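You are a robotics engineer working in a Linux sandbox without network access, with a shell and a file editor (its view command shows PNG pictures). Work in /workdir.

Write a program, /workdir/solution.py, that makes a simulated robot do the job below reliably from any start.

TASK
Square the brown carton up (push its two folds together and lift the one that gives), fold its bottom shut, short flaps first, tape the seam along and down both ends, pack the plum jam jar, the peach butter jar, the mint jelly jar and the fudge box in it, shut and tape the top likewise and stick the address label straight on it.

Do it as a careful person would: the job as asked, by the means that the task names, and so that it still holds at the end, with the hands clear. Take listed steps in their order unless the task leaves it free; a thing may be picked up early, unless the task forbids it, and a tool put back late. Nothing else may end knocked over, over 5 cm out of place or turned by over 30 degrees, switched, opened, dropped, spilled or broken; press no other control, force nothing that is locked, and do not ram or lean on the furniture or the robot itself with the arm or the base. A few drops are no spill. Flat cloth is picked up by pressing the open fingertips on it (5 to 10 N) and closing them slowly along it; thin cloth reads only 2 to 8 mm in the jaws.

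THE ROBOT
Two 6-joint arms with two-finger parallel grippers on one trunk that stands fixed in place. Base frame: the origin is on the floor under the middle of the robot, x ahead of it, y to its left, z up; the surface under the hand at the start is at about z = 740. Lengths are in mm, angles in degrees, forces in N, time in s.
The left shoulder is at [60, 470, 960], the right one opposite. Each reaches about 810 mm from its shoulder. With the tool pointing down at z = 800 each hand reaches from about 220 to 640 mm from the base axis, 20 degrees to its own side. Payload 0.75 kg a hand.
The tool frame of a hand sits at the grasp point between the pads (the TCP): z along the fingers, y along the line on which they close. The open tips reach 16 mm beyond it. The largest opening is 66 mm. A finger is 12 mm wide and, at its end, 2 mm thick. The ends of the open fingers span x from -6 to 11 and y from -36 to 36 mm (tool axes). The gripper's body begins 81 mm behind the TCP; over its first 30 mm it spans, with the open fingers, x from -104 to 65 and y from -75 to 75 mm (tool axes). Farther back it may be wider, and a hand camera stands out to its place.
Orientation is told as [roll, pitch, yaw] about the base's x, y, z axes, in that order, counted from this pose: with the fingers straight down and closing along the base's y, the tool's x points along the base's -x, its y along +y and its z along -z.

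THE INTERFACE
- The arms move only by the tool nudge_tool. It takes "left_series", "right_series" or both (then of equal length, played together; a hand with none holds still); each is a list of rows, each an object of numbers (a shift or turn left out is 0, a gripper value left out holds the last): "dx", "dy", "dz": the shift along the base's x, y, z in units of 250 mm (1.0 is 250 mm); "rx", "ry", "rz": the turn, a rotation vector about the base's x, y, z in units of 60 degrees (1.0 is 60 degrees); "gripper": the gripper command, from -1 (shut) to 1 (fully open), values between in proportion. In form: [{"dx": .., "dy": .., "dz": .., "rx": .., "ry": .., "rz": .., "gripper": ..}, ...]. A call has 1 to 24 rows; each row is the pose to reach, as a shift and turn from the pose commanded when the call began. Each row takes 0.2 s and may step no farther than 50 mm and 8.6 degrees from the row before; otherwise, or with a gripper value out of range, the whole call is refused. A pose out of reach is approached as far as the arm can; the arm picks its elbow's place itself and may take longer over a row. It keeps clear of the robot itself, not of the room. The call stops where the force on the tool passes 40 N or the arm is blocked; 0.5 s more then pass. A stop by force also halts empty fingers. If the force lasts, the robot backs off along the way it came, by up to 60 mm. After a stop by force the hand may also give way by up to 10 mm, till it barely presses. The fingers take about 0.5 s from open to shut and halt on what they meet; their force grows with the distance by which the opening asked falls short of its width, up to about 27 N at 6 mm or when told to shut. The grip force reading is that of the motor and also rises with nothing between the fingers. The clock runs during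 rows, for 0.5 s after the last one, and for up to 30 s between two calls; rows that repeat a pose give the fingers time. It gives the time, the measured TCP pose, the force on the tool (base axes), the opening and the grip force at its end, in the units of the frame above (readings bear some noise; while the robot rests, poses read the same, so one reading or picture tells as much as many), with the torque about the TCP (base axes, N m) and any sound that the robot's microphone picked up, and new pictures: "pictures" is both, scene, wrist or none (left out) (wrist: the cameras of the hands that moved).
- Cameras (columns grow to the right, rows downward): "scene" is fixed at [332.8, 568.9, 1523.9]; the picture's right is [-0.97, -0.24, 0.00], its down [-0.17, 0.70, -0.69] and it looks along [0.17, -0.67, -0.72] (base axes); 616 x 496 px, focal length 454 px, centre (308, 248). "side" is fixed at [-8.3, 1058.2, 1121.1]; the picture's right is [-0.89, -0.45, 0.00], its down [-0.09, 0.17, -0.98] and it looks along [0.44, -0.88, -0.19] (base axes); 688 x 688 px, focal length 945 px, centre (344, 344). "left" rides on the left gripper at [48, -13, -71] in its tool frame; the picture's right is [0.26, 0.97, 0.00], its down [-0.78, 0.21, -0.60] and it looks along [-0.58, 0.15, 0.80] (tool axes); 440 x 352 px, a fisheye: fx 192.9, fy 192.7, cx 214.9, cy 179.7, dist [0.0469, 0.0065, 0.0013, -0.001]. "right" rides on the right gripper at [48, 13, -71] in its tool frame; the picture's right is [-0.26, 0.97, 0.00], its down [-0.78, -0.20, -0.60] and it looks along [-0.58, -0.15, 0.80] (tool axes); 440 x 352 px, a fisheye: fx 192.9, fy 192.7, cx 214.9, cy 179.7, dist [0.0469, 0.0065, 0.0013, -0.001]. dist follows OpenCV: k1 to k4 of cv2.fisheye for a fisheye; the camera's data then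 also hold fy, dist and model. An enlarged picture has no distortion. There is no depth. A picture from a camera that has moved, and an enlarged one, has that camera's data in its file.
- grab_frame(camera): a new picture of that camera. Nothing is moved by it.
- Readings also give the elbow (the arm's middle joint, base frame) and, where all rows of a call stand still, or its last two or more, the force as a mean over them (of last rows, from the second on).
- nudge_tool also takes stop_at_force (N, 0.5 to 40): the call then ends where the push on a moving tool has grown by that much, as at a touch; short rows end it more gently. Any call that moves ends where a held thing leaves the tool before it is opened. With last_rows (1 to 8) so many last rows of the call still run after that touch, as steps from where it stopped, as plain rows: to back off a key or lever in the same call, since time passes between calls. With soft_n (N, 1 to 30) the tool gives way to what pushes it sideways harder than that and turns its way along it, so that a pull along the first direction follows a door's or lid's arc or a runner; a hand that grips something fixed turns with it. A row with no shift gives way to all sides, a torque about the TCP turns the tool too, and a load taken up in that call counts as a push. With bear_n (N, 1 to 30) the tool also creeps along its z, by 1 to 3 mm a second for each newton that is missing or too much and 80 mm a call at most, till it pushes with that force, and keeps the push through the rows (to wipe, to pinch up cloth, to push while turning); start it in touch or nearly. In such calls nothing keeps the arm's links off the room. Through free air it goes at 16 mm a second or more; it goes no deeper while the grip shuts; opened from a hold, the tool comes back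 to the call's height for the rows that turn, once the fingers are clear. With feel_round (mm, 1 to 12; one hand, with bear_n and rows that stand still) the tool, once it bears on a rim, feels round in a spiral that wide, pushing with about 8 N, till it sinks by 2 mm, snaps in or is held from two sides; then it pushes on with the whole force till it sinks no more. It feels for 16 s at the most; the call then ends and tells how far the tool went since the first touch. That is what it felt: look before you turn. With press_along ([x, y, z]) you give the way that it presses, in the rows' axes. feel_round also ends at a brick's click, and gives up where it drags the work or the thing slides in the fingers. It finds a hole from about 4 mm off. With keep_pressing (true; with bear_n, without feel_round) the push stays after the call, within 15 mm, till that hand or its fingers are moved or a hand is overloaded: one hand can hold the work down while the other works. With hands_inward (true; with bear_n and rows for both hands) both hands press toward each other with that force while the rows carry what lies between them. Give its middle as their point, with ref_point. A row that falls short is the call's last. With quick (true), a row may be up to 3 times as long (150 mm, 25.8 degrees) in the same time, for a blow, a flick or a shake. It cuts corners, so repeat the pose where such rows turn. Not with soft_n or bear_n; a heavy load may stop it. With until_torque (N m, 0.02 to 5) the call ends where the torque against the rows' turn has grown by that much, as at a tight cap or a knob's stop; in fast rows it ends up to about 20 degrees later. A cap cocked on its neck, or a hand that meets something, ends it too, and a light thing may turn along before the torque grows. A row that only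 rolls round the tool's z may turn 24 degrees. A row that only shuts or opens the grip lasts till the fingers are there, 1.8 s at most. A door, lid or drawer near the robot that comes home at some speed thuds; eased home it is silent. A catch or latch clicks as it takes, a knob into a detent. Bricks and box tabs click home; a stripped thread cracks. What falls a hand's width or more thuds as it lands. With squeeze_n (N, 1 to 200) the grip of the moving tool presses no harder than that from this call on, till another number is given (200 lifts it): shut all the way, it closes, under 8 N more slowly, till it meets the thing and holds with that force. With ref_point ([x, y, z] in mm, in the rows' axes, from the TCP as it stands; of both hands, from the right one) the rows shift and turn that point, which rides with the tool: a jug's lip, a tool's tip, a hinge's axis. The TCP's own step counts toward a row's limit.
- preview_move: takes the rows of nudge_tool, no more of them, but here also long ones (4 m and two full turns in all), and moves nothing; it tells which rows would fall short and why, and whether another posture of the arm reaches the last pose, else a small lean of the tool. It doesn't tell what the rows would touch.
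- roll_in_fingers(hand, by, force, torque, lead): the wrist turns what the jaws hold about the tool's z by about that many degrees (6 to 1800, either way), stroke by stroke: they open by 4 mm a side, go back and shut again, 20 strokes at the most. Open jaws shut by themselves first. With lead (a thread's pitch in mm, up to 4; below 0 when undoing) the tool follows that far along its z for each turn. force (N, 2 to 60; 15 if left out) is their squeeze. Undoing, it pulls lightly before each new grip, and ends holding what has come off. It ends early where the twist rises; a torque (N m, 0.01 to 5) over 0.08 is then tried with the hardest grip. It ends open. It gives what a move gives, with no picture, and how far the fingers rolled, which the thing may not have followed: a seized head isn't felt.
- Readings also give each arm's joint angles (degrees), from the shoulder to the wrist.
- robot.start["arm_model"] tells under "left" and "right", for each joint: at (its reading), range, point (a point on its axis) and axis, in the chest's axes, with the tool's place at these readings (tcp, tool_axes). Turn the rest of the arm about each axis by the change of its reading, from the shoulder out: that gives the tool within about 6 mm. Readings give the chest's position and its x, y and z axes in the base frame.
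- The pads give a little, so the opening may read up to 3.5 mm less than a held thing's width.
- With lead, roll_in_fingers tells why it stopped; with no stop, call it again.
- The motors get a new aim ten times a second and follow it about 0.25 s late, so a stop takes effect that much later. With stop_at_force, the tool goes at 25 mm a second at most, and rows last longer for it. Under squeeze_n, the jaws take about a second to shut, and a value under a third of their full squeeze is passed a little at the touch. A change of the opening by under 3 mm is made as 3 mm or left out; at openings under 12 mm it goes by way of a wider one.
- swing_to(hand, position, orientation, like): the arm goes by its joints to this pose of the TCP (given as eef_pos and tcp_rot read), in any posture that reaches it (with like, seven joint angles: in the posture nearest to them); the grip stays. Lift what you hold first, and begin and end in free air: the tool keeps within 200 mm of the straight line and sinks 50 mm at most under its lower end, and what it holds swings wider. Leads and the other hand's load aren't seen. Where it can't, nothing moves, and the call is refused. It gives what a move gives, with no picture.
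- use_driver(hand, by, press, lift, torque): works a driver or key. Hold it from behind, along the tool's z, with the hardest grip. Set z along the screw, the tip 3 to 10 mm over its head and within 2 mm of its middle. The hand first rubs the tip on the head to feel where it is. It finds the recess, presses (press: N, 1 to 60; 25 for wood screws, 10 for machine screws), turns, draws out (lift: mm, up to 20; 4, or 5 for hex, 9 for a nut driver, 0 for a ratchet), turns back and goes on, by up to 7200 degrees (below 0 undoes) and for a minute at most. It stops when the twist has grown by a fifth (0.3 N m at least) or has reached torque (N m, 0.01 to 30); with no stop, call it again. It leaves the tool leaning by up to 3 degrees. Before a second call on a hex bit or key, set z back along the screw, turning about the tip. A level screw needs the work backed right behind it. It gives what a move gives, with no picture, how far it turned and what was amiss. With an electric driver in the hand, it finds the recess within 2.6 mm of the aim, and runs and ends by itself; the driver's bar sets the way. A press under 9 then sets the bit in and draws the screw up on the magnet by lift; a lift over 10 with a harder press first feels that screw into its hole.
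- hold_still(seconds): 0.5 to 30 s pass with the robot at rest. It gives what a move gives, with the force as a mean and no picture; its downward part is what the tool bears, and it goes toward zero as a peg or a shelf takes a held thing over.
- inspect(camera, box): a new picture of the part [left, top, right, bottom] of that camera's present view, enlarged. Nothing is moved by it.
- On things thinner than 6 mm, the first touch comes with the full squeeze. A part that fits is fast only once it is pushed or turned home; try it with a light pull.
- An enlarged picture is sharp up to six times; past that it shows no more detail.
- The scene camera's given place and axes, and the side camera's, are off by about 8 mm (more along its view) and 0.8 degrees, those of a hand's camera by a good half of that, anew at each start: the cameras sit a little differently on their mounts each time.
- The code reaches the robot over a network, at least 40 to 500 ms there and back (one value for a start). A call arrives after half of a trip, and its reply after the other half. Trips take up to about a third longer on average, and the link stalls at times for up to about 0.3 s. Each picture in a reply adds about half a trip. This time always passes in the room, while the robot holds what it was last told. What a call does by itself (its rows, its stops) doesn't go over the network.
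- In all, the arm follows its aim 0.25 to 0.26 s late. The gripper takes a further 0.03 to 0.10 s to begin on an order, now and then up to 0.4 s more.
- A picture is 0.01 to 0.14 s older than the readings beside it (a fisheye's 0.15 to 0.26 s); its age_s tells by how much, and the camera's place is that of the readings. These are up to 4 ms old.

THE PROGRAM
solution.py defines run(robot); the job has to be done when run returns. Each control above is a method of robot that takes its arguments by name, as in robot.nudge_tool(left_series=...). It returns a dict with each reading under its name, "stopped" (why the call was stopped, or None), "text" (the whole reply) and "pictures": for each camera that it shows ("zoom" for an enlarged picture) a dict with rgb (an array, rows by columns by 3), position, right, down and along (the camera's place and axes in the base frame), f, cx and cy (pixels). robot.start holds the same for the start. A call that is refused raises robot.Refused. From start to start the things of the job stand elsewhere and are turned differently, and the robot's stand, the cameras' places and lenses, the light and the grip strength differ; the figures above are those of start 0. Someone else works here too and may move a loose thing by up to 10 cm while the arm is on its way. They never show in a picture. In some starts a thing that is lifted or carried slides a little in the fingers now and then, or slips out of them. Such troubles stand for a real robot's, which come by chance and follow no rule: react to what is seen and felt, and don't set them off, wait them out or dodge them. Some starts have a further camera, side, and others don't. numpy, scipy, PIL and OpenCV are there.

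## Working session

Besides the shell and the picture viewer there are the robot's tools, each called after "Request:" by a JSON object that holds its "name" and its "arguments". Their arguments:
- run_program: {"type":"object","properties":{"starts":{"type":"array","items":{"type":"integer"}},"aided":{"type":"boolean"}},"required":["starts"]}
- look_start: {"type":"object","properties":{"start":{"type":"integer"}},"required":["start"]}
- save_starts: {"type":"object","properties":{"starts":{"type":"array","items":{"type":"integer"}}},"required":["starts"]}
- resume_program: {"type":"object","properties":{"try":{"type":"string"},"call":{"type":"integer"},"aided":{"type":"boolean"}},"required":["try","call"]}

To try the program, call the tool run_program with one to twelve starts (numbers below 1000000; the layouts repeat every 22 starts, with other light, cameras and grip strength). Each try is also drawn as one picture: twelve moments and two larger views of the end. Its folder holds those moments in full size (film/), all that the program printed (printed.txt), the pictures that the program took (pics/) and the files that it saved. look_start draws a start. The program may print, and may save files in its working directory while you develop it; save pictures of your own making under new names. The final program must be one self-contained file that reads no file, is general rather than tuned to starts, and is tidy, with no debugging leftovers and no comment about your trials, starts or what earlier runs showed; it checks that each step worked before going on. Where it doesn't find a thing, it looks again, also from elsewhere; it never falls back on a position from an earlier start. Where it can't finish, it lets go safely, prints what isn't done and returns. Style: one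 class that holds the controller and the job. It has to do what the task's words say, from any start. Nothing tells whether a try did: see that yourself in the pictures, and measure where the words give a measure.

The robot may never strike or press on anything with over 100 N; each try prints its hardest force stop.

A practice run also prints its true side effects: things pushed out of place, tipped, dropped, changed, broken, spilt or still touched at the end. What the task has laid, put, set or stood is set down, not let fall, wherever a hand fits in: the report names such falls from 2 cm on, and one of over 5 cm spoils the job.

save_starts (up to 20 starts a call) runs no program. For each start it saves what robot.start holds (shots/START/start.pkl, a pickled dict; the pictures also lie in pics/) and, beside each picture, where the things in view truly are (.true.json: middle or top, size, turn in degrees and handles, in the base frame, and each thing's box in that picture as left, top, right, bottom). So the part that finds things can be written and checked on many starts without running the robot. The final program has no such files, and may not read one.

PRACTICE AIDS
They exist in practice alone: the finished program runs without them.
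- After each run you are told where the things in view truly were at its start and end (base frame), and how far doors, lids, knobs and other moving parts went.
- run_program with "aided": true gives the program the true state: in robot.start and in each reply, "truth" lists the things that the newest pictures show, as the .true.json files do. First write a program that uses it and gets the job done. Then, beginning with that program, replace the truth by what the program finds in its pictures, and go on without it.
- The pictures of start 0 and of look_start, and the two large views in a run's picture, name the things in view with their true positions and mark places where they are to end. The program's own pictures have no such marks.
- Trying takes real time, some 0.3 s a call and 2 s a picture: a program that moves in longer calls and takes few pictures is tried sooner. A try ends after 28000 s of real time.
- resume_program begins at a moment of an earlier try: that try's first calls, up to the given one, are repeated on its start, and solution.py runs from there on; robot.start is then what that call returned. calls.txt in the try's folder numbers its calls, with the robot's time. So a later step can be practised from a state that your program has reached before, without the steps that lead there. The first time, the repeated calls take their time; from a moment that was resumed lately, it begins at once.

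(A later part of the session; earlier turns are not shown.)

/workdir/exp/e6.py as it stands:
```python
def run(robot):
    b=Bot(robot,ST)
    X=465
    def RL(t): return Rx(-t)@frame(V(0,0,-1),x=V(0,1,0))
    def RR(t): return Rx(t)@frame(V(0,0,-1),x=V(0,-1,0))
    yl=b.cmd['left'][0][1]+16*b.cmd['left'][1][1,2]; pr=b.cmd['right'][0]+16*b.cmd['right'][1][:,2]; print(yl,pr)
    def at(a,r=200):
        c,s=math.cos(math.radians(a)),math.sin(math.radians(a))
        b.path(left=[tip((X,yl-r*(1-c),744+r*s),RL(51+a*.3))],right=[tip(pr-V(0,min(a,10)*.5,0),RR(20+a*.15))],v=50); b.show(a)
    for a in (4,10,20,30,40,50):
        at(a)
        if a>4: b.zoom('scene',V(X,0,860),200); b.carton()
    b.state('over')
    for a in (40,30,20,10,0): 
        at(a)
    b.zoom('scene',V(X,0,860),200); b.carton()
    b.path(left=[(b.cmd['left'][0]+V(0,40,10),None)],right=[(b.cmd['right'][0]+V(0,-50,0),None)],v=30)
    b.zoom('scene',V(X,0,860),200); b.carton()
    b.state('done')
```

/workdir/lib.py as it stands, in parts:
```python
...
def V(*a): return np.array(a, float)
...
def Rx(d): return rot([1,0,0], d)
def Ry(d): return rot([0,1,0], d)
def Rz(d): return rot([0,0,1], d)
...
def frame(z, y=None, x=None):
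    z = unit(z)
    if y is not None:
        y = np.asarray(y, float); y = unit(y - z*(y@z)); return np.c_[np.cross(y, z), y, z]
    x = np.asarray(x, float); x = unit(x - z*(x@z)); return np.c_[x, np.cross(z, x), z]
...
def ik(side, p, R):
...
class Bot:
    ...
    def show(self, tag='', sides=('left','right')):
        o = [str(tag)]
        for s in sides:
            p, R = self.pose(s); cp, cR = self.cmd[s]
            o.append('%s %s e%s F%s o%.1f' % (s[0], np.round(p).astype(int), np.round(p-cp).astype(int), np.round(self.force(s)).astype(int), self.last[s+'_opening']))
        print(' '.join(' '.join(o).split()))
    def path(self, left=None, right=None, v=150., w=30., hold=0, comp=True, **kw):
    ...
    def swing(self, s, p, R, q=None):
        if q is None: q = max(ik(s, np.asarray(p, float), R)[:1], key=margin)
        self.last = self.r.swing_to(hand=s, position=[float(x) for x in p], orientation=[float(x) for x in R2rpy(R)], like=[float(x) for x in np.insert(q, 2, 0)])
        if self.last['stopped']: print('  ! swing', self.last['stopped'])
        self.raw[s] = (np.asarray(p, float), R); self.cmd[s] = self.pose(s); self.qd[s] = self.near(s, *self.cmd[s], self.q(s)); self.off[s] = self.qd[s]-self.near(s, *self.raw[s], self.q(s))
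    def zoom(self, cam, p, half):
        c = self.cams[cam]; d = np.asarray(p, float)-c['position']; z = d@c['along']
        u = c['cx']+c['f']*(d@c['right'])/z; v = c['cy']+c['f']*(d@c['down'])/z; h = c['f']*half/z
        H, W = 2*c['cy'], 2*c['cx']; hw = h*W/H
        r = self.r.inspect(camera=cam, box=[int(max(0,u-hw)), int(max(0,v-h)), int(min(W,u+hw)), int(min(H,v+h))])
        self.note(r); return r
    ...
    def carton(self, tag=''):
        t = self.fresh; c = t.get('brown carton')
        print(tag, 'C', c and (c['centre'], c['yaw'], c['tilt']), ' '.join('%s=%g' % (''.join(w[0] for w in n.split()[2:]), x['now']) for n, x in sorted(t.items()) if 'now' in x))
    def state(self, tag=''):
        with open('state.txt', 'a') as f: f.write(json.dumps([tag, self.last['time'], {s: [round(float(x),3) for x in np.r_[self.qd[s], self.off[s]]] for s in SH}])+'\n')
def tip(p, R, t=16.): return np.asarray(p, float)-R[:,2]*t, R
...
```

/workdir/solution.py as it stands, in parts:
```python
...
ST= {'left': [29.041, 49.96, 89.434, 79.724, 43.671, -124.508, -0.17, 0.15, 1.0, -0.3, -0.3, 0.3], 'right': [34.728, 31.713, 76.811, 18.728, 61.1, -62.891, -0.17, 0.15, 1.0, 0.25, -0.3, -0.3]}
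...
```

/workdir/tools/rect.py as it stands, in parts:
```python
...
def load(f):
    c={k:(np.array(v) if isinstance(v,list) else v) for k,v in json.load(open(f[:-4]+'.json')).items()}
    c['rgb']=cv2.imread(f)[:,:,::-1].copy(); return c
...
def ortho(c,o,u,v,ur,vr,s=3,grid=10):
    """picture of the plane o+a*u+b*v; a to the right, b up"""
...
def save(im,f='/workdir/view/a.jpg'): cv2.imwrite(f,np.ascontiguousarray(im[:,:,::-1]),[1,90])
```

View /workdir/view/a.jpg

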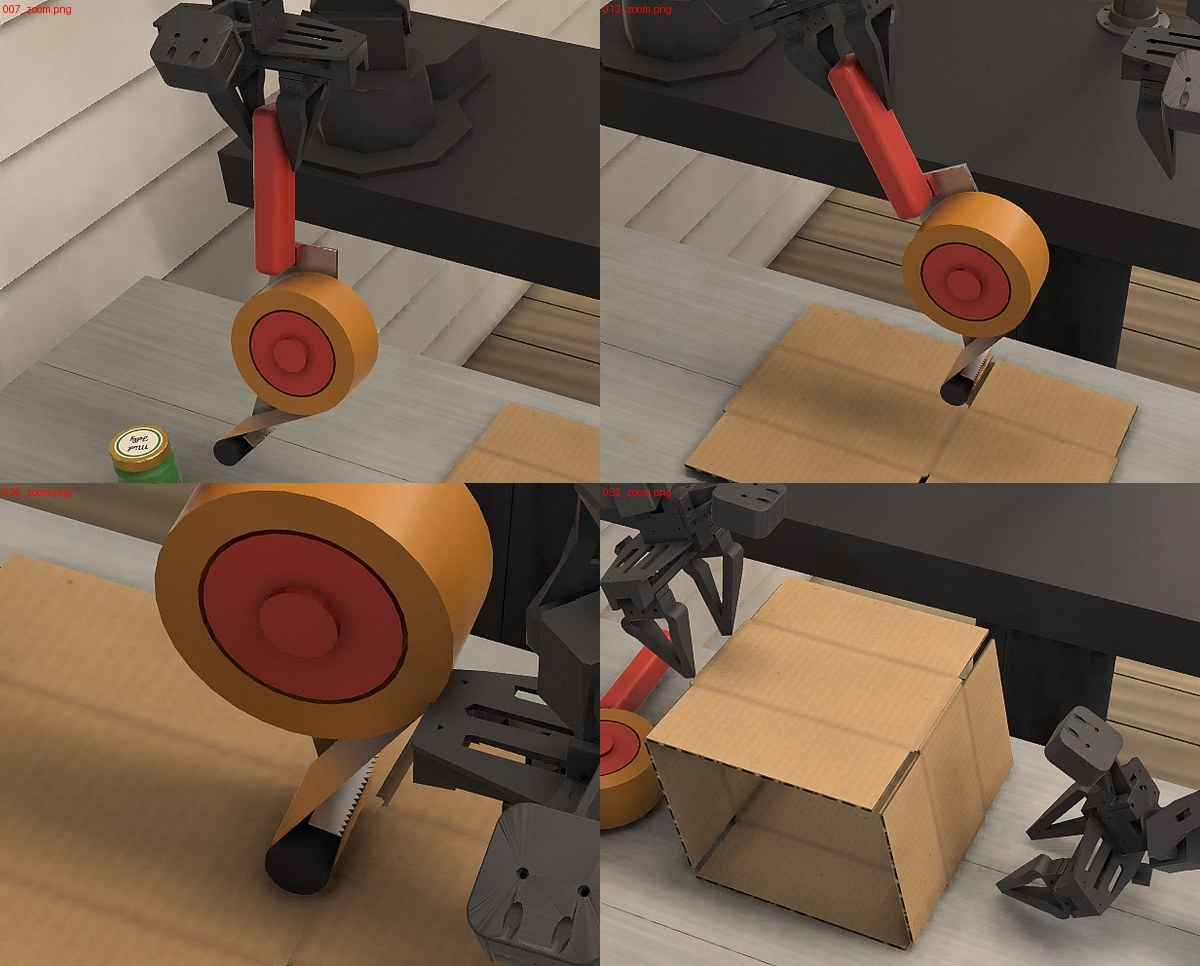

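```bash
cd /workdir
cat > exp/e7.py <<'E'
def run(robot):
    b=Bot(robot,ST)
    b.path(left=[(b.cmd['left'][0]+V(0,30,200),None)],right=[(b.cmd['right'][0]+V(0,-30,80),None)])
    # carton frame: origin centre, e = bottom->top
    C=V(462,-43,815); T=35
    lean=Rx(11.7)
    G={}
    for s,k in (('left',1),('right',-1)):
        R=lean@frame(V(math.cos(math.radians(T)),0,-math.sin(math.radians(T))),y=V(0,-1,0))
        p=C+V(0,k*101,0)+lean@V(-95,0,25); G[s]=(p,R)
        print(s,ik(s,p,R),ik(s,p,R@Rz(180)))
    for s in G:
        p,R=G[s]; R=R@Rz(180); G[s]=p,R
        b.swing(s,p-R[:,2]*70+V(0,0,30),R)
    b.path(**{s:[(G[s][0]-G[s][1][:,2]*60,None,40),(G[s][0],None,40)] for s in G},v=80); b.show('at')
    b.zoom('scene',C,220); b.carton()
    b.path(**{s:[(None,None,0)] for s in G},hold=4); b.show('grip')
    def to(c,R,**k): b.path(**{s:[(c+R@(G[s][0]-C),R@G[s][1])] for s in G},**k)
    to(C+V(-10,10,40),Ry(10),v=60); b.show('lift'); b.zoom('scene',C,220); b.carton()
    for a,z in ((30,70),(50,80),(70,75),(90,65)): to(V(420,0,815+z),Ry(a))
    b.show('turned'); b.zoom('scene',V(420,0,880),220); b.carton()
    b.state('air')
    to(V(420,0,858),Ry(90),v=40); b.show('down'); b.zoom('scene',V(420,0,860),220); b.carton()
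    b.path(**{s:[(None,None,40)] for s in G},hold=3)
    b.path(**{s:[(b.cmd[s][0]-b.cmd[s][1][:,2]*60,None)] for s in G})
    b.zoom('scene',V(420,0,860),220); b.carton()
    b.state('stood')
E
./mk exp/e7.py 2 13 done; python3 - <<'E'
exec(open('/workdir/lib.py').read())
C=V(462,-43,815);T=35;lean=Rx(11.7)
for s,k in (('left',1),('right',-1)):
    R=lean@frame(V(math.cos(math.radians(T)),0,-math.sin(math.radians(T))),y=V(0,1,0))
    p=C+V(0,k*101,0)+lean@V(-95,0,25)
    print(s,R[:,0],ik(s,p,R))
    for a,z in ((30,70),(50,80),(70,75),(90,65)):
        print(ik(s,V(420,0,815+z)+Ry(a)@(p-C),Ry(a)@R))
E
```

```text
left [-0.6  0.2 -0.8] [array([ 72. ,  40.1,  91.5, -68.3,  61.3, 108.8]), array([ 72. ,  40.1,  91.5, 111.7, -61.3, -71.2])]
[array([ 62.8,  20.3,  86.7, -27.6,  69.4,  63.8]), array([  62.8,   20.3,   86.7,  152.4,  -69.4, -116.2])]
[array([53.1, 28.9, 63.5, -8.4, 89.6, 44. ]), array([  53.1,   28.9,   63.5,  171.6,  -89.6, -136. ])]
[array([ 44.8,  54.5,  17.3,   6.3, 123.1,  37.1]), array([  44.8,   54.5,   17.3, -173.7, -123.1, -142.9])]
[]
right [-0.6  0.2 -0.8] [array([ 64.3,  24.2, 125.1, -99. ,  44.1, 156.6]), array([ 64.3,  24.2, 125.1,  81. , -44.1, -23.4])]
[array([ 59. ,  11.5,  99.9, -23.2,  51.3,  79. ]), array([  59. ,   11.5,   99.9,  156.8,  -51.3, -101. ])]
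[array([48.8, 19.4, 78.7,  0.3, 73.2, 58. ]), array([  48.8,   19.4,   78.7, -179.7,  -73.2, -122. ])]
[array([40.4, 36.3, 51.1, 14.6, 98.9, 52.4]), array([  40.4,   36.3,   51.1, -165.4,  -98.9, -127.6])]
[]resume /workdir/runs/013_start2 43
```

```bash
cd /workdir && cat tools/rect.py && python3 - <<'E'
import sys; sys.path.insert(0,'tools')
from rect import *
import cv2, numpy as np
ims=[]
for s in (2,0,5,7):
    c=load(f'shots/{s}/pics/000_scene.png')
    print(type(c))
    break
E
```

```text
import json,cv2,numpy as np
def load(f):
    c={k:(np.array(v) if isinstance(v,list) else v) for k,v in json.load(open(f[:-4]+'.json')).items()}
    c['rgb']=cv2.imread(f)[:,:,::-1].copy(); return c
def proj(c,P):
    d=np.asarray(P,float)-c['position']; x,y,z=d@c['right'],d@c['down'],d@c['along']
    if c.get('model')=='fisheye':
        r=np.hypot(x,y)+1e-9; t=np.arctan2(r,z); k=c['dist']; td=t*(1+k[0]*t**2+k[1]*t**4+k[2]*t**6+k[3]*t**8)
        return np.stack([c['cx']+c['f']*td*x/r,c['cy']+c['fy']*td*y/r],-1)
    return np.stack([c['cx']+c['f']*x/z,c['cy']+c['f']*y/z],-1)
def ortho(c,o,u,v,ur,vr,s=3,grid=10):
    """picture of the plane o+a*u+b*v; a to the right, b up"""
    a=np.arange(ur[0],ur[1],1/s); b=np.arange(vr[1],vr[0],-1/s); A,B=np.meshgrid(a,b)
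    px=proj(c,np.array(o)+A[...,None]*np.array(u)+B[...,None]*np.array(v)).astype(np.float32)-.5
    im=cv2.remap(c['rgb'],px[...,0],px[...,1],cv2.INTER_CUBIC)
    if grid:
        g=im.copy()
        for x in range(int(np.ceil(ur[0]/grid))*grid,ur[1],grid):
            cv2.line(g,(int((x-ur[0])*s),0),(int((x-ur[0])*s),im.shape[0]),(0,0,255) if x%50==0 else (0,255,255),1)
            if x%50==0: cv2.putText(im,str(x),(int((x-ur[0])*s)+2,12),0,.45,(0,0,255),1)
        for y in range(int(np.ceil(vr[0]/grid))*grid,vr[1],grid):
            cv2.line(g,(0,int((vr[1]-y)*s)),(im.shape[1],int((vr[1]-y)*s)),(0,0,255) if y%50==0 else (0,255,255),1)
            if y%50==0: cv2.putText(im,str(y),(2,int((vr[1]-y)*s)-2),0,.45,(0,0,255),1)
        im=cv2.addWeighted(im,.75,g,.25,0)
    return im
def save(im,f='/workdir/view/a.jpg'): cv2.imwrite(f,np.ascontiguousarray(im[:,:,::-1]),[1,90])
<class 'dict'>
```

```bash
cd /workdir && python3 - <<'E'
import sys; sys.path.insert(0,'tools')
from rect import *
import cv2, numpy as np
ims=[]
for s,z in ((2,833),(0,833),(7,833),(2,740),(0,740),(7,740)):
    c=load(f'shots/{s}/pics/000_scene.png')
    ims.append(ortho(c,(0,0,z),(0,-1,0),(1,0,0),(-650,650),(0,500),s=.6,grid=50))
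save(np.hstack([np.vstack(ims[:3]),np.vstack(ims[3:])]))
E
```

```text
(no output)
```

View /workdir/view/a.jpg

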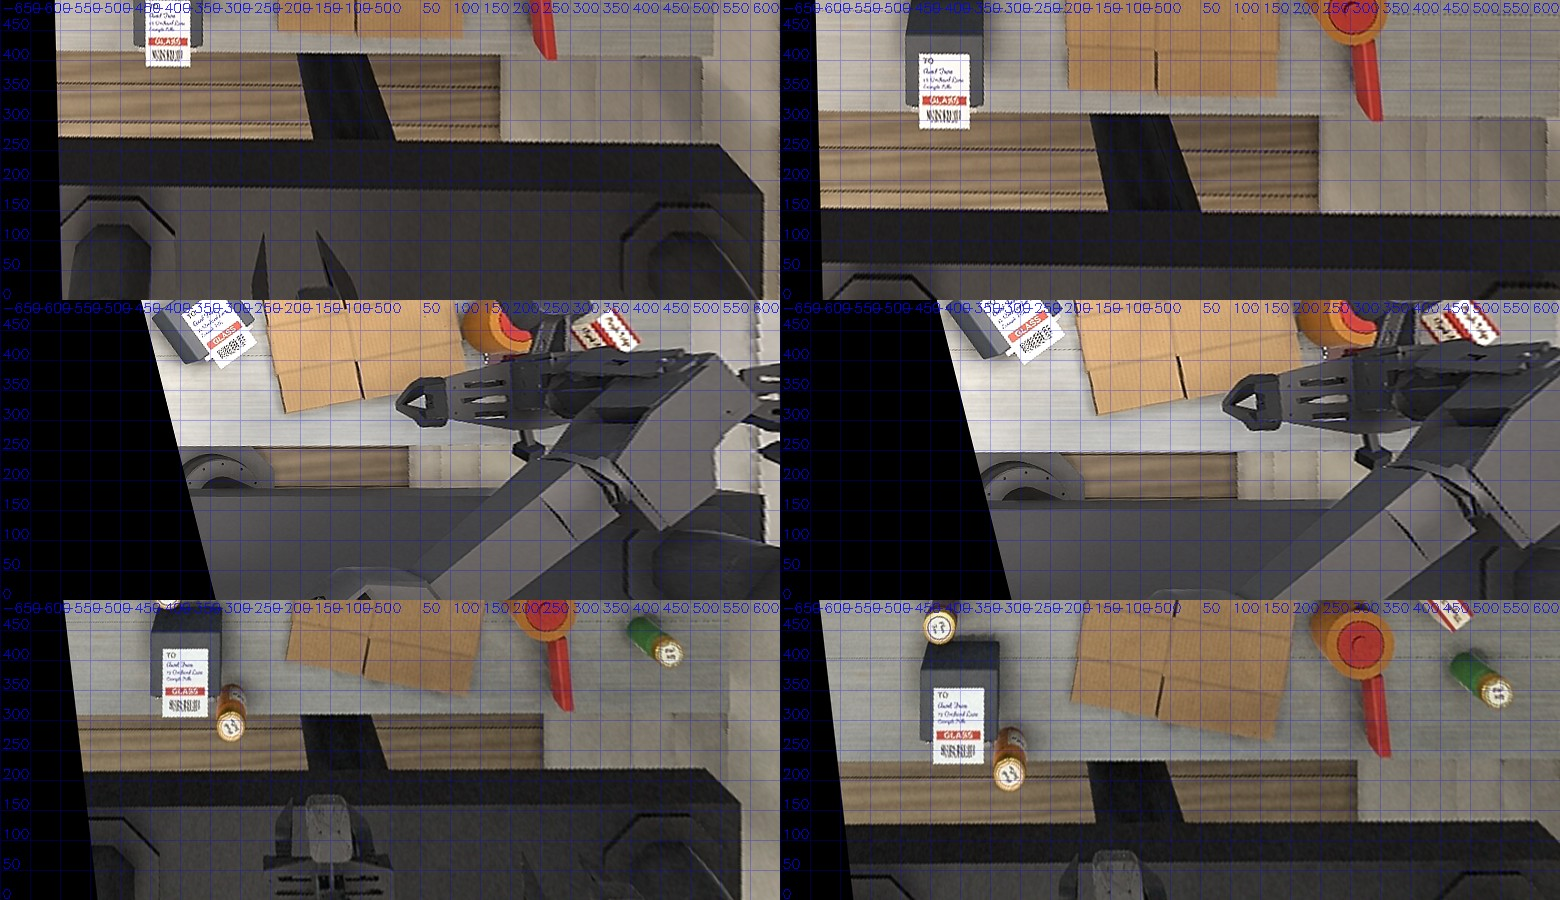

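```bash
cd /workdir
cat tools/summ.py; python3 - <<'E'
import sys; sys.path.insert(0,'tools')
from rect import *
import cv2, numpy as np
ims=[]
for s in range(22):
    c=load(f'shots/{s}/pics/000_scene.png')
    im=ortho(c,(0,0,740),(0,-1,0),(1,0,0),(-650,650),(150,850),s=.38,grid=100)
    cv2.putText(im,str(s),(5,260),0,.8,(255,0,0),2); ims.append(im)
ims+= [ims[0]*0]*2
save(np.vstack([np.hstack(ims[i:i+4]) for i in range(0,24,4)]))
E
```

```text
import json,glob,sys,pickle
def truth(s):
    d={}
    for f in sorted(glob.glob(f'/workdir/shots/{s}/pics/*.true.json')):
        for t in json.load(open(f))['things']:
            d.setdefault(t['name'],t)
    return d
if __name__=='__main__':
  for s in range(22):
    d=truth(s)
    print('---',s, len(glob.glob(f'/workdir/shots/{s}/pics/*.true.json')))
    for n,t in d.items():
        if 'flap' in n: continue
        print('  ',n,{k:v for k,v in t.items() if k in('centre','top','size','yaw','handles','pivot','now')})
```

View /workdir/view/a.jpg

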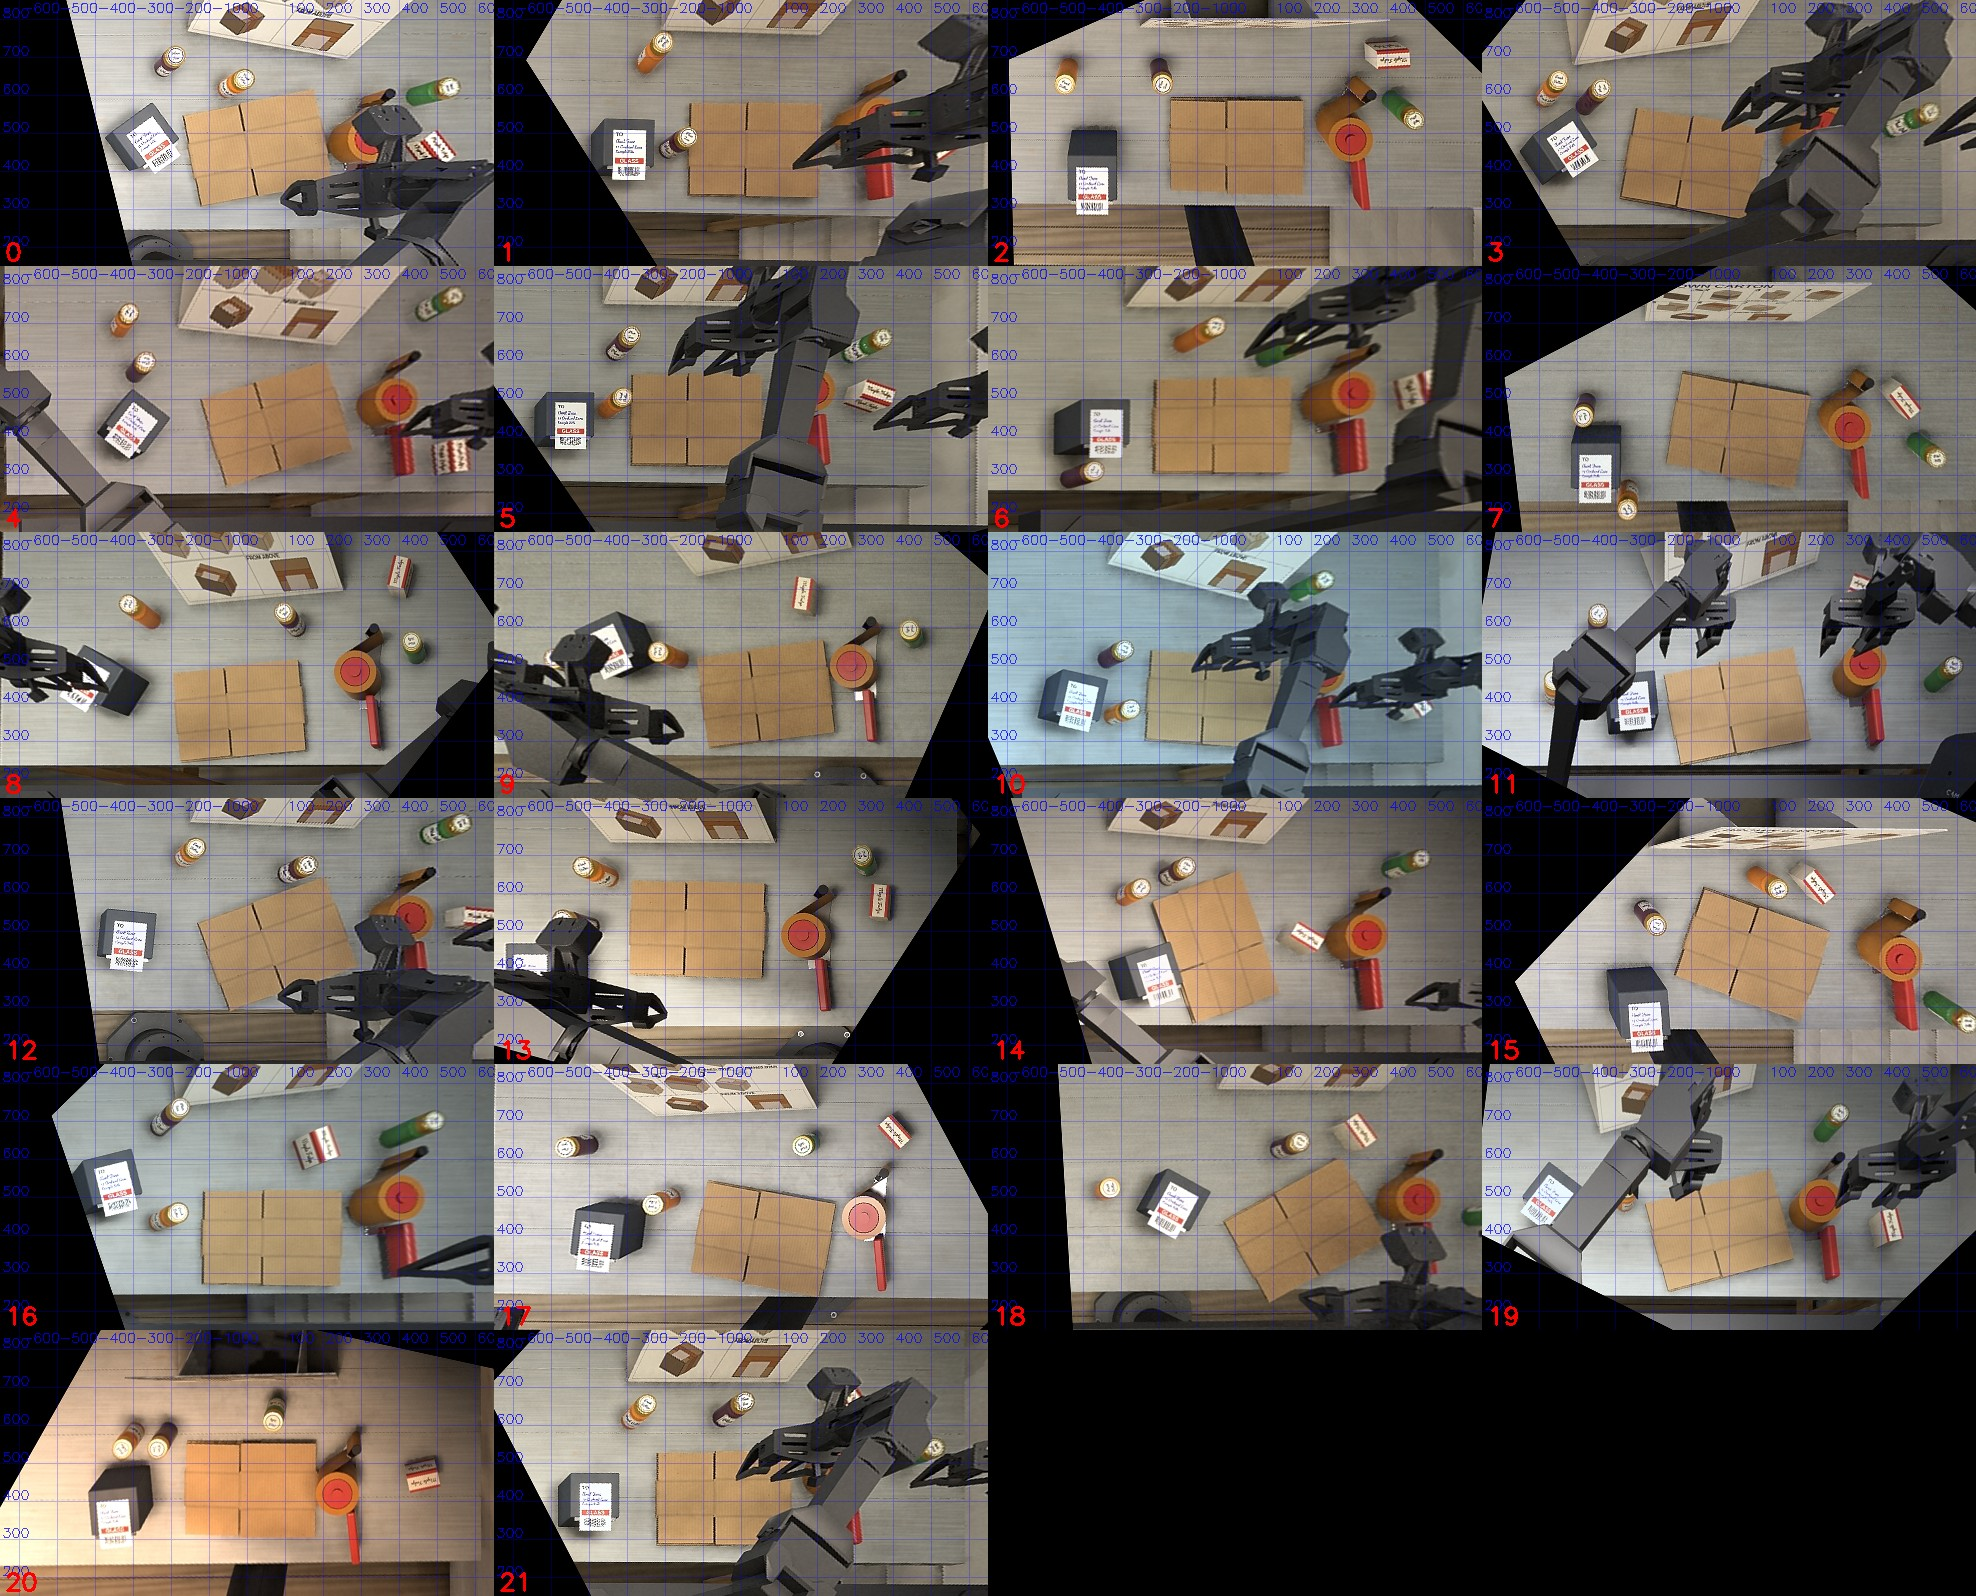

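```bash
cd /workdir && cat > exp/e7.py <<'E'
def hands(C,roll,pitch,half,yaw=0):
    """both tools on the short walls; roll about the long axis; pitch about the line of the tips"""
    o={}
    for s,k in (('left',1),('right',-1)):
        R=Rz(yaw)@Ry(roll)@Rx(-k*(90-pitch))@frame(V(0,0,-1),x=V(0,k,0))
        o[s]=tip(C+Rz(yaw)@V(0,k*half,0),R)
    return o
def run(robot):
    b=Bot(robot,ST)
    C=V(462,-43,815)
    def to(*a,g=None,yaw=0,**k): return b.path(**{s:[(*x,g)] for s,x in hands(*a,yaw=yaw).items()},**k)
    b.path(left=[(b.cmd['left'][0]+V(0,20,60),None)],right=[(b.cmd['right'][0]+V(0,-20,0),None)])
    to(C+V(0,0,30),0,45,140,g=56); to(C,0,45,115); to(C,0,45,92,v=30); b.show('squeeze'); b.zoom('scene',C,220); b.carton()
    C=V(420,20,930)
    to(C,0,45,92,v=100); b.show('up'); to(C,0,0,92); b.zoom('scene',C,220); b.carton()
    for a in (30,60,90): to(C,a,0,92)
    b.show('turned'); b.zoom('scene',C,220); b.carton(); b.state('air')
    C=V(420,20,860)
    to(C,90,0,92,v=50); b.show('down'); to(C,90,0,130,v=50); b.zoom('scene',C,220); b.carton()
    b.state('stood')
E
./mk exp/e7.py 2 13 done; python3 - <<'E'
exec(open('/workdir/lib.py').read()); exec(open('/workdir/exp/e7.py').read())
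for a in [(V(462,-43,815),0,45,92),(V(420,20,930),0,0,92),(V(420,20,930),45,0,92),(V(420,20,930),90,0,92),(V(420,20,930),-90,0,92),(V(420,20,930),180,0,92)]:
    print(a[1:],[ik(s,*x)[0] for s,x in hands(*a).items()])
E
```

```text
(0, 45, 92) [array([ 33.7,  41.3,  85.3,  60.4,  42.5, -99. ]), array([  24.4,   35.1,   97.7,   63.5,   46. , -111.7])]
(0, 0, 92) [array([  21.6,   33.7,  111.5,  108. ,   77.9, -147.2]), array([  26.9,   35.6,  107.4,  112. ,   74.2, -146.1])]
(45, 0, 92) [array([  21.6,   33.7,  111.5,  108. ,   77.9, -102.2]), array([  26.9,   35.6,  107.4,  112. ,   74.2, -101.1])]
(90, 0, 92) [array([ 21.6,  33.7, 111.5, 108. ,  77.9, -57.2]), array([ 26.9,  35.6, 107.4, 112. ,  74.2, -56.1])]
(-90, 0, 92) [array([ 21.6,  33.7, 111.5, 108. ,  77.9, 122.8]), array([ 26.9,  35.6, 107.4, 112. ,  74.2, 123.9])]
(180, 0, 92) [array([ 21.6,  33.7, 111.5, 108. ,  77.9,  32.8]), array([ 26.9,  35.6, 107.4, 112. ,  74.2,  33.9])]resume /workdir/runs/013_start2 43
```

Request:
{"name": "resume_program", "arguments": {"try": "013_start2", "call": 43, "aided": true}}

```text
start 2: the program ran to its end; ended at 59 s after 15 calls; force stops 0; side effects: parcel left is still touched; picture: runs/014_start2/film.png
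truly, at the start (base frame, mm): brown carton middle [465.0, 82.0, 742.0], turned -90.0 degrees; plum jam jar middle [665.0, 209.0, 773.0], turned -21.0 degrees; brown carton inside top [423.0, 82.0, 816.0], turned -90.0 degrees; peach butter jar middle [664.0, 446.0, 773.0], turned -117.0 degrees; mint jelly jar middle [583.0, -393.0, 773.0], turned -55.0 degrees; fudge box middle [712.0, -365.0, 760.0], turned 94.0 degrees; address label middle [415.0, 380.0, 815.0], turned -90.0 degrees; brown carton left bottom flap middle [384.0, 110.0, 748.0], turned to 0.0 degrees (shut 90.0, open 0.0); label feeder middle [441.0, 380.0, 777.0], turned -90.0 degrees; brown carton left wall middle [465.0, 110.0, 748.0], turned to 2.0 degrees (shut 90.0, open 0.0); brown carton front bottom flap middle [380.0, 82.0, 742.0], turned to 0.0 degrees (shut 90.0, open 0.0); brown carton left top flap middle [546.0, 110.0, 748.0], turned to 0.0 degrees (shut 90.0, open 0.0); brown carton front top flap middle [550.0, 82.0, 742.0], turned to 0.0 degrees (shut 90.0, open 0.0); brown carton back bottom flap middle [380.0, -62.0, 751.0], turned to 0.0 degrees (shut 90.0, open 0.0); brown carton back wall middle [465.0, -62.0, 751.0], turned to 178.0 degrees (shut 90.0, open 0.0); brown carton right bottom flap middle [384.0, -90.0, 744.0], turned to -0.0 degrees (shut 90.0, open 0.0)
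truly, at the end (base frame, mm): brown carton middle [465.0, 158.0, 742.0], turned -93.0 degrees; plum jam jar middle [665.0, 209.0, 773.0], turned -21.0 degrees; brown carton inside top [423.0, 160.0, 816.0], turned -93.0 degrees; peach butter jar middle [664.0, 446.0, 773.0], turned -117.0 degrees; mint jelly jar middle [583.0, -393.0, 773.0], turned -55.0 degrees; fudge box middle [712.0, -365.0, 760.0], turned 94.0 degrees; address label middle [415.0, 380.0, 815.0], turned -90.0 degrees; brown carton left bottom flap middle [386.0, 206.0, 790.0], turned to 0.0 degrees (shut 90.0, open 0.0); brown carton left wall middle [467.0, 202.0, 790.0], turned to 38.5 degrees (shut 90.0, open 0.0); brown carton back bottom flap middle [373.0, 49.0, 836.0], turned to 0.1 degrees (shut 90.0, open 0.0); brown carton back wall middle [458.0, 44.0, 836.0], turned to 141.5 degrees (shut 90.0, open 0.0); brown carton front bottom flap middle [380.0, 162.0, 742.0], turned to 0.4 degrees (shut 90.0, open 0.0); brown carton right bottom flap middle [375.0, 4.0, 787.0], turned to -0.0 degrees (shut 90.0, open 0.0); brown carton right wall middle [456.0, 0.0, 787.0], turned to 38.5 degrees (shut 90.0, open 0.0); brown carton left top flap middle [548.0, 198.0, 790.0], turned to 0.0 degrees (shut 90.0, open 0.0); brown carton back top flap middle [543.0, 40.0, 836.0], turned to 0.1 degrees (shut 90.0, open 0.0)
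truly, parts that move: brown carton left bottom flap turns from 90 (shut) to 0 (open) degrees: 0 at the start, 0 to 0 on the way, 0 at the end; brown carton left wall turns from 90 (shut) to 0 (open) degrees: 2 at the start, 2 to 135 on the way, 38.5 at the end; brown carton front bottom flap turns from 90 (shut) to 0 (open) degrees: 0 at the start, 0 to 0.4 on the way, 0.4 at the end; brown carton left top flap turns from 90 (shut) to 0 (open) degrees: 0 at the start, 0 to 0 on the way, 0 at the end; brown carton front top flap turns from 90 (shut) to 0 (open) degrees: 0 at the start, 0 to 0.1 on the way, 0.1 at the end; brown carton back bottom flap turns from 90 (shut) to 0 (open) degrees: 0 at the start, 0 to 0.1 on the way, 0.1 at the end; brown carton back wall turns from 90 (shut) to 0 (open) degrees: 178 at the start, 45 to 178 on the way, 141.5 at the end; brown carton right bottom flap turns from 90 (shut) to 0 (open) degrees: -0 at the start, -0 to -0 on the way, -0 at the end
squeeze l [466 63 826] e[ 4 3 -1] F[-4 6 3] o56.0 r [ 465 -149 824] e[ 3 -3 -2] F[-4 -5 1] o56.0
 C ([462.0, -24.0, 766.0], -90.0, 14) bbf=0 bw=126.1 fbf=0.4 ftf=0.1 lbf=0 ltf=0 lw=53.9 rbf=-0 rtf=-0 rw=53.9
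up l [421 123 940] e[ 1 0 -1] F[ 4 -3 -1] o56.0 r [420 -83 940] e[ 0 0 -1] F[-2 0 -2] o56.0
 C ([459.0, 68.0, 742.0], -92.0, 0) bbf=0.1 btf=0.1 bw=106.2 lbf=-0 ltf=0 lw=73.8 rbf=-0 rtf=-0 rw=73.8
turned l [423 128 931] e[3 0 1] F[-1 2 1] o56.0 r [423 -88 930] e[3 0 0] F[-2 0 1] o56.0
 C ([459.0, 68.0, 742.0], -92.0, 0) bbf=0.1 btf=0.1 bw=106.2 lbf=-0 ltf=0 lw=73.8 rbf=-0 rtf=-0 rw=73.8
down l [422 129 861] e[2 1 1] F[-4 1 3] o56.0 r [424 -89 860] e[ 4 -1 0] F[-4 -2 4] o55.6
 C ([465.0, 158.0, 742.0], -93.0, 0) bbf=0.1 btf=0.1 bw=141.5 fbf=0.4 lbf=0 ltf=0 lw=38.5 rbf=-0 rw=38.5
```

```bash
cd /workdir && ./pv 14 4 400
```

```text
(no output)
```

View /workdir/view/a.jpg

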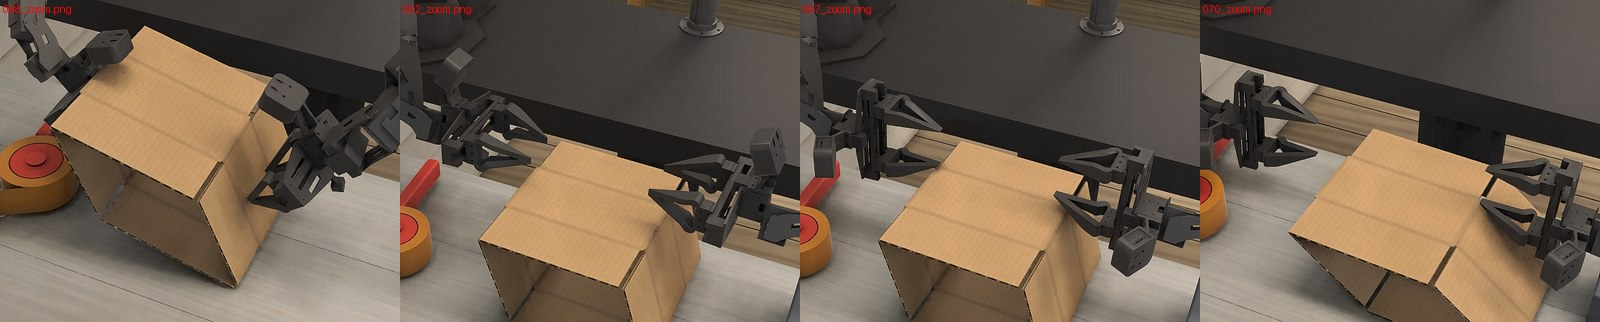

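View /workdir/runs/014_start2/pics/058_zoom.png

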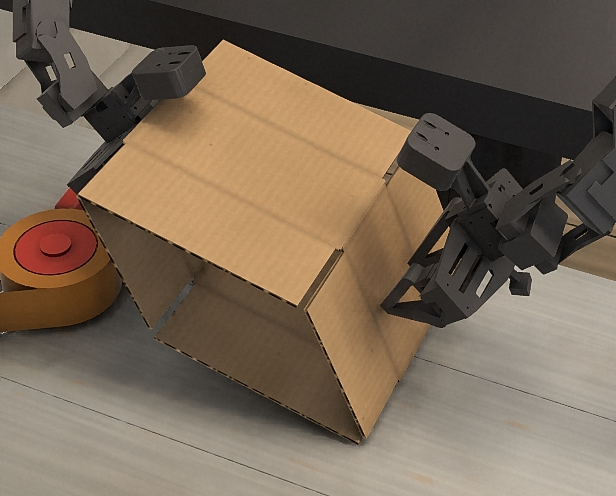

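```bash
cd /workdir
cat > exp/e7.py <<'E'
def plan():
    C=V(462,-43,815); T=25
    lean=Rx(11.7); G={}
    for s,k in (('left',1),('right',-1)):
        R=lean@frame(V(math.cos(math.radians(T)),0,-math.sin(math.radians(T))),y=V(0,1,0))
        G[s]=(C+V(0,k*101,0)+lean@V(-85,0,15),R)
    return C,G
def at(C,G,c,R,sh=0): 
    o={}
    for s,k in (('left',1),('right',-1)):
        m=V(0,k*101,0); o[s]=[(c+R@(m+Rx(sh)@(G[s][0]-C-m)),R@Rx(sh)@G[s][1])]
    return o
WAY=((V(440,-20,860),Ry(15),-5),(V(420,0,885),Ry(40),-11.7),(V(400,0,895),Ry(65),-11.7),(V(400,0,875),Ry(90),-11.7))
def run(robot):
    b=Bot(robot,ST)
    b.path(left=[(b.cmd['left'][0]+V(0,30,200),None)],right=[(b.cmd['right'][0]+V(0,-30,80),None)])
    C,G=plan()
    for s in G:
        p,R=G[s]; b.swing(s,p-R[:,2]*70+V(0,0,80),R)
    b.path(**{s:[(G[s][0]-G[s][1][:,2]*60,None,50),(G[s][0],None,50)] for s in G},v=80); b.show('at')
    b.zoom('scene',C,220); b.carton()
    b.path(**{s:[(None,None,0)] for s in G},hold=4); b.show('grip')
    for w in WAY:
        b.path(**at(C,G,*w),v=100); b.show('w'); b.zoom('scene',w[0],220); b.carton()
    b.state('air')
    b.path(**at(C,G,V(400,0,858),Ry(90),-11.7),v=40); b.show('down')
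    b.path(**{s:[(None,None,40)] for s in G},hold=3)
    b.path(**{s:[(b.cmd[s][0]+V(-20,0,60),Ry(-20)@b.cmd[s][1])] for s in G})
    b.zoom('scene',V(420,0,860),220); b.carton()
    b.state('stood')
E
./mk exp/e7.py 2 13 done; python3 - <<'E'
exec(open('/workdir/lib.py').read()); exec(open('/workdir/exp/e7.py').read())
C,G=plan()
print([ik(s,*G[s])[:1] for s in G])
for w in WAY: print([ik(s,*x[0])[:1] for s,x in at(C,G,*w).items()])
E
```

```text
[[array([ 72.5,  44. ,  93.7, -81.2,  64.3, 120.2])], [array([  66. ,   31.6,  123.4, -106.2,   55.7,  166.4])]]
[[array([ 69.6,  26.3, 100.2, -62.5,  56.1, 103.5])], [array([ 66.2,  17.8, 114.9, -71.3,  46. , 123.4])]]
[[array([ 59.2,  17.2,  91.6, -24.7,  60.2,  69.6])], [array([ 59.2,  17.2,  91.6, -24.7,  60.2,  69.6])]]
[[array([49.3, 26.7, 67.8,  0. , 85.5, 49.3])], [array([49.3, 26.7, 67.8,  0. , 85.5, 49.3])]]
[[array([ 40. ,  54.6,  24.8,  18.1, 119.1,  46.3])], [array([ 40. ,  54.6,  24.8,  18.1, 119.1,  46.3])]]resume /workdir/runs/013_start2 43
```

Request:
{"name": "resume_program", "arguments": {"try": "013_start2", "call": 43, "aided": true}}

```text
start 2: the program ran to its end; ended at 67 s after 18 calls; force stops 0; side effects: none; picture: runs/015_start2/film.png
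truly, at the start (base frame, mm): brown carton middle [465.0, 82.0, 742.0], turned -90.0 degrees; plum jam jar middle [665.0, 209.0, 773.0], turned -21.0 degrees; brown carton inside top [423.0, 82.0, 816.0], turned -90.0 degrees; peach butter jar middle [664.0, 446.0, 773.0], turned -117.0 degrees; mint jelly jar middle [583.0, -393.0, 773.0], turned -55.0 degrees; fudge box middle [712.0, -365.0, 760.0], turned 94.0 degrees; address label middle [415.0, 380.0, 815.0], turned -90.0 degrees; brown carton left bottom flap middle [384.0, 110.0, 748.0], turned to 0.0 degrees (shut 90.0, open 0.0); label feeder middle [441.0, 380.0, 777.0], turned -90.0 degrees; brown carton left wall middle [465.0, 110.0, 748.0], turned to 2.0 degrees (shut 90.0, open 0.0); brown carton front bottom flap middle [380.0, 82.0, 742.0], turned to 0.0 degrees (shut 90.0, open 0.0); brown carton left top flap middle [546.0, 110.0, 748.0], turned to 0.0 degrees (shut 90.0, open 0.0); brown carton front top flap middle [550.0, 82.0, 742.0], turned to 0.0 degrees (shut 90.0, open 0.0); brown carton back bottom flap middle [380.0, -62.0, 751.0], turned to 0.0 degrees (shut 90.0, open 0.0); brown carton back wall middle [465.0, -62.0, 751.0], turned to 178.0 degrees (shut 90.0, open 0.0); brown carton right bottom flap middle [384.0, -90.0, 744.0], turned to -0.0 degrees (shut 90.0, open 0.0)
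truly, at the end (base frame, mm): brown carton middle [324.0, 10.0, 861.0], turned -90.0 degrees; plum jam jar middle [665.0, 209.0, 773.0], turned -21.0 degrees; brown carton inside top [398.0, 10.0, 904.0], turned -90.0 degrees; peach butter jar middle [664.0, 446.0, 773.0], turned -117.0 degrees; mint jelly jar middle [583.0, -393.0, 773.0], turned -55.0 degrees; fudge box middle [712.0, -365.0, 760.0], turned 94.0 degrees; address label middle [415.0, 380.0, 815.0], turned -90.0 degrees; brown carton left bottom flap middle [398.0, 111.0, 943.0], turned to 1.4 degrees (shut 90.0, open 0.0); brown carton right bottom flap middle [399.0, -93.0, 943.0], turned to -1.4 degrees (shut 90.0, open 0.0); brown carton front bottom flap middle [324.0, 10.0, 947.0], turned to 0.4 degrees (shut 90.0, open 0.0); brown carton back bottom flap middle [473.0, 9.0, 947.0], turned to 0.5 degrees (shut 90.0, open 0.0); brown carton left wall middle [398.0, 111.0, 861.0], turned to 89.5 degrees (shut 90.0, open 0.0); brown carton right wall middle [399.0, -92.0, 861.0], turned to 89.5 degrees (shut 90.0, open 0.0); brown carton back wall middle [473.0, 9.0, 861.0], turned to 90.5 degrees (shut 90.0, open 0.0); brown carton left top flap middle [398.0, 111.0, 780.0], turned to 0.0 degrees (shut 90.0, open 0.0); brown carton right top flap middle [399.0, -92.0, 780.0], turned to -0.0 degrees (shut 90.0, open 0.0)
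truly, parts that move: brown carton left bottom flap turns from 90 (shut) to 0 (open) degrees: 0 at the start, 0 to 6.4 on the way, 1.4 at the end; brown carton left wall turns from 90 (shut) to 0 (open) degrees: 2 at the start, 2 to 89.7 on the way, 89.5 at the end; brown carton front bottom flap turns from 90 (shut) to 0 (open) degrees: 0 at the start, 0 to 0.4 on the way, 0.4 at the end; brown carton left top flap turns from 90 (shut) to 0 (open) degrees: 0 at the start, 0 to 0 on the way, 0 at the end; brown carton front top flap turns from 90 (shut) to 0 (open) degrees: 0 at the start, 0 to 0 on the way, 0 at the end; brown carton back bottom flap turns from 90 (shut) to 0 (open) degrees: 0 at the start, 0 to 1.2 on the way, 0.5 at the end; brown carton back wall turns from 90 (shut) to 0 (open) degrees: 178 at the start, 90.3 to 178 on the way, 90.5 at the end; brown carton right bottom flap turns from 90 (shut) to 0 (open) degrees: -0 at the start, -2.3 to 1.2 on the way, -1.4 at the end
at l [377 54 829] e[ 0 -1 0] F[-1 5 3] o50.0 r [ 377 -146 831] e[0 1 1] F[-2 -4 2] o50.0
 C ([465.0, -29.0, 742.0], -91.0, 0) bbf=1.2 btf=0 bw=102.9 fbf=0.4 lbf=0 ltf=0 lw=77.1 rbf=-0 rtf=-0 rw=77.1
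grip l [382 56 829] e[ 5 2 -1] F[-2 6 6] o2.4 r [ 381 -151 829] e[ 4 -4 -1] F[-2 -8 3] o3.1
w l [363 81 893] e[ 1 2 -3] F[ 2 -2 -2] o2.4 r [ 364 -126 896] e[ 2 -3 0] F[-1 -2 -3] o2.4
 C ([429.0, -2.0, 787.0], -91.0, 14) bbf=0.5 bw=98.9 fbf=0.4 lbf=4.2 ltf=0 lw=81.1 rbf=-2.3 rtf=-0 rw=81.1
w l [365 101 950] e[ 1 0 -1] F[-1 2 -4] o2.4 r [ 365 -102 950] e[ 0 -1 -1] F[-3 -5 -2] o2.4
 C ([377.0, 8.0, 823.0], -89.0, 39) bbf=0.5 bw=91.6 fbf=0.4 lbf=2.2 ltf=0 lw=88.4 rbf=-1.2 rtf=-0 rw=88.4
w l [378 100 978] e[ 1 -1 0] F[-4 5 -3] o2.4 r [377 -99 978] e[ 0 2 -1] F[-4 -4 -2] o2.4
 C ([333.0, 8.0, 858.0], -88.0, 65) bbf=0.5 bw=90.3 fbf=0.4 lbf=0.2 ltf=0 lw=89.7 rbf=1.2 rtf=-0 rw=89.7
w l [414 98 959] e[-1 -3 -1] F[-7 3 -3] o2.4 r [413 -97 959] e[-2 4 -1] F[-8 -3 -1] o2.4
 C ([319.0, 8.0, 864.0], -88.0, 90) bbf=0.5 bw=91 fbf=0.4 lbf=1.3 ltf=0 lw=89 rbf=-0 rtf=-0 rw=89
down l [417 103 947] e[2 2 4] F[ 9 -4 7] o2.4 r [414 -98 958] e[-1 3 15] F[ 6 9 13] o2.4
 C ([324.0, 10.0, 861.0], -90.0, 90) bbf=0.5 bw=90.5 fbf=0.4 lbf=1.4 ltf=0 lw=89.5 rbf=-1.4 rtf=-0 rw=89.5
```

```bash
cd /workdir && ./pv 15 3 450
```

```text
(no output)
```

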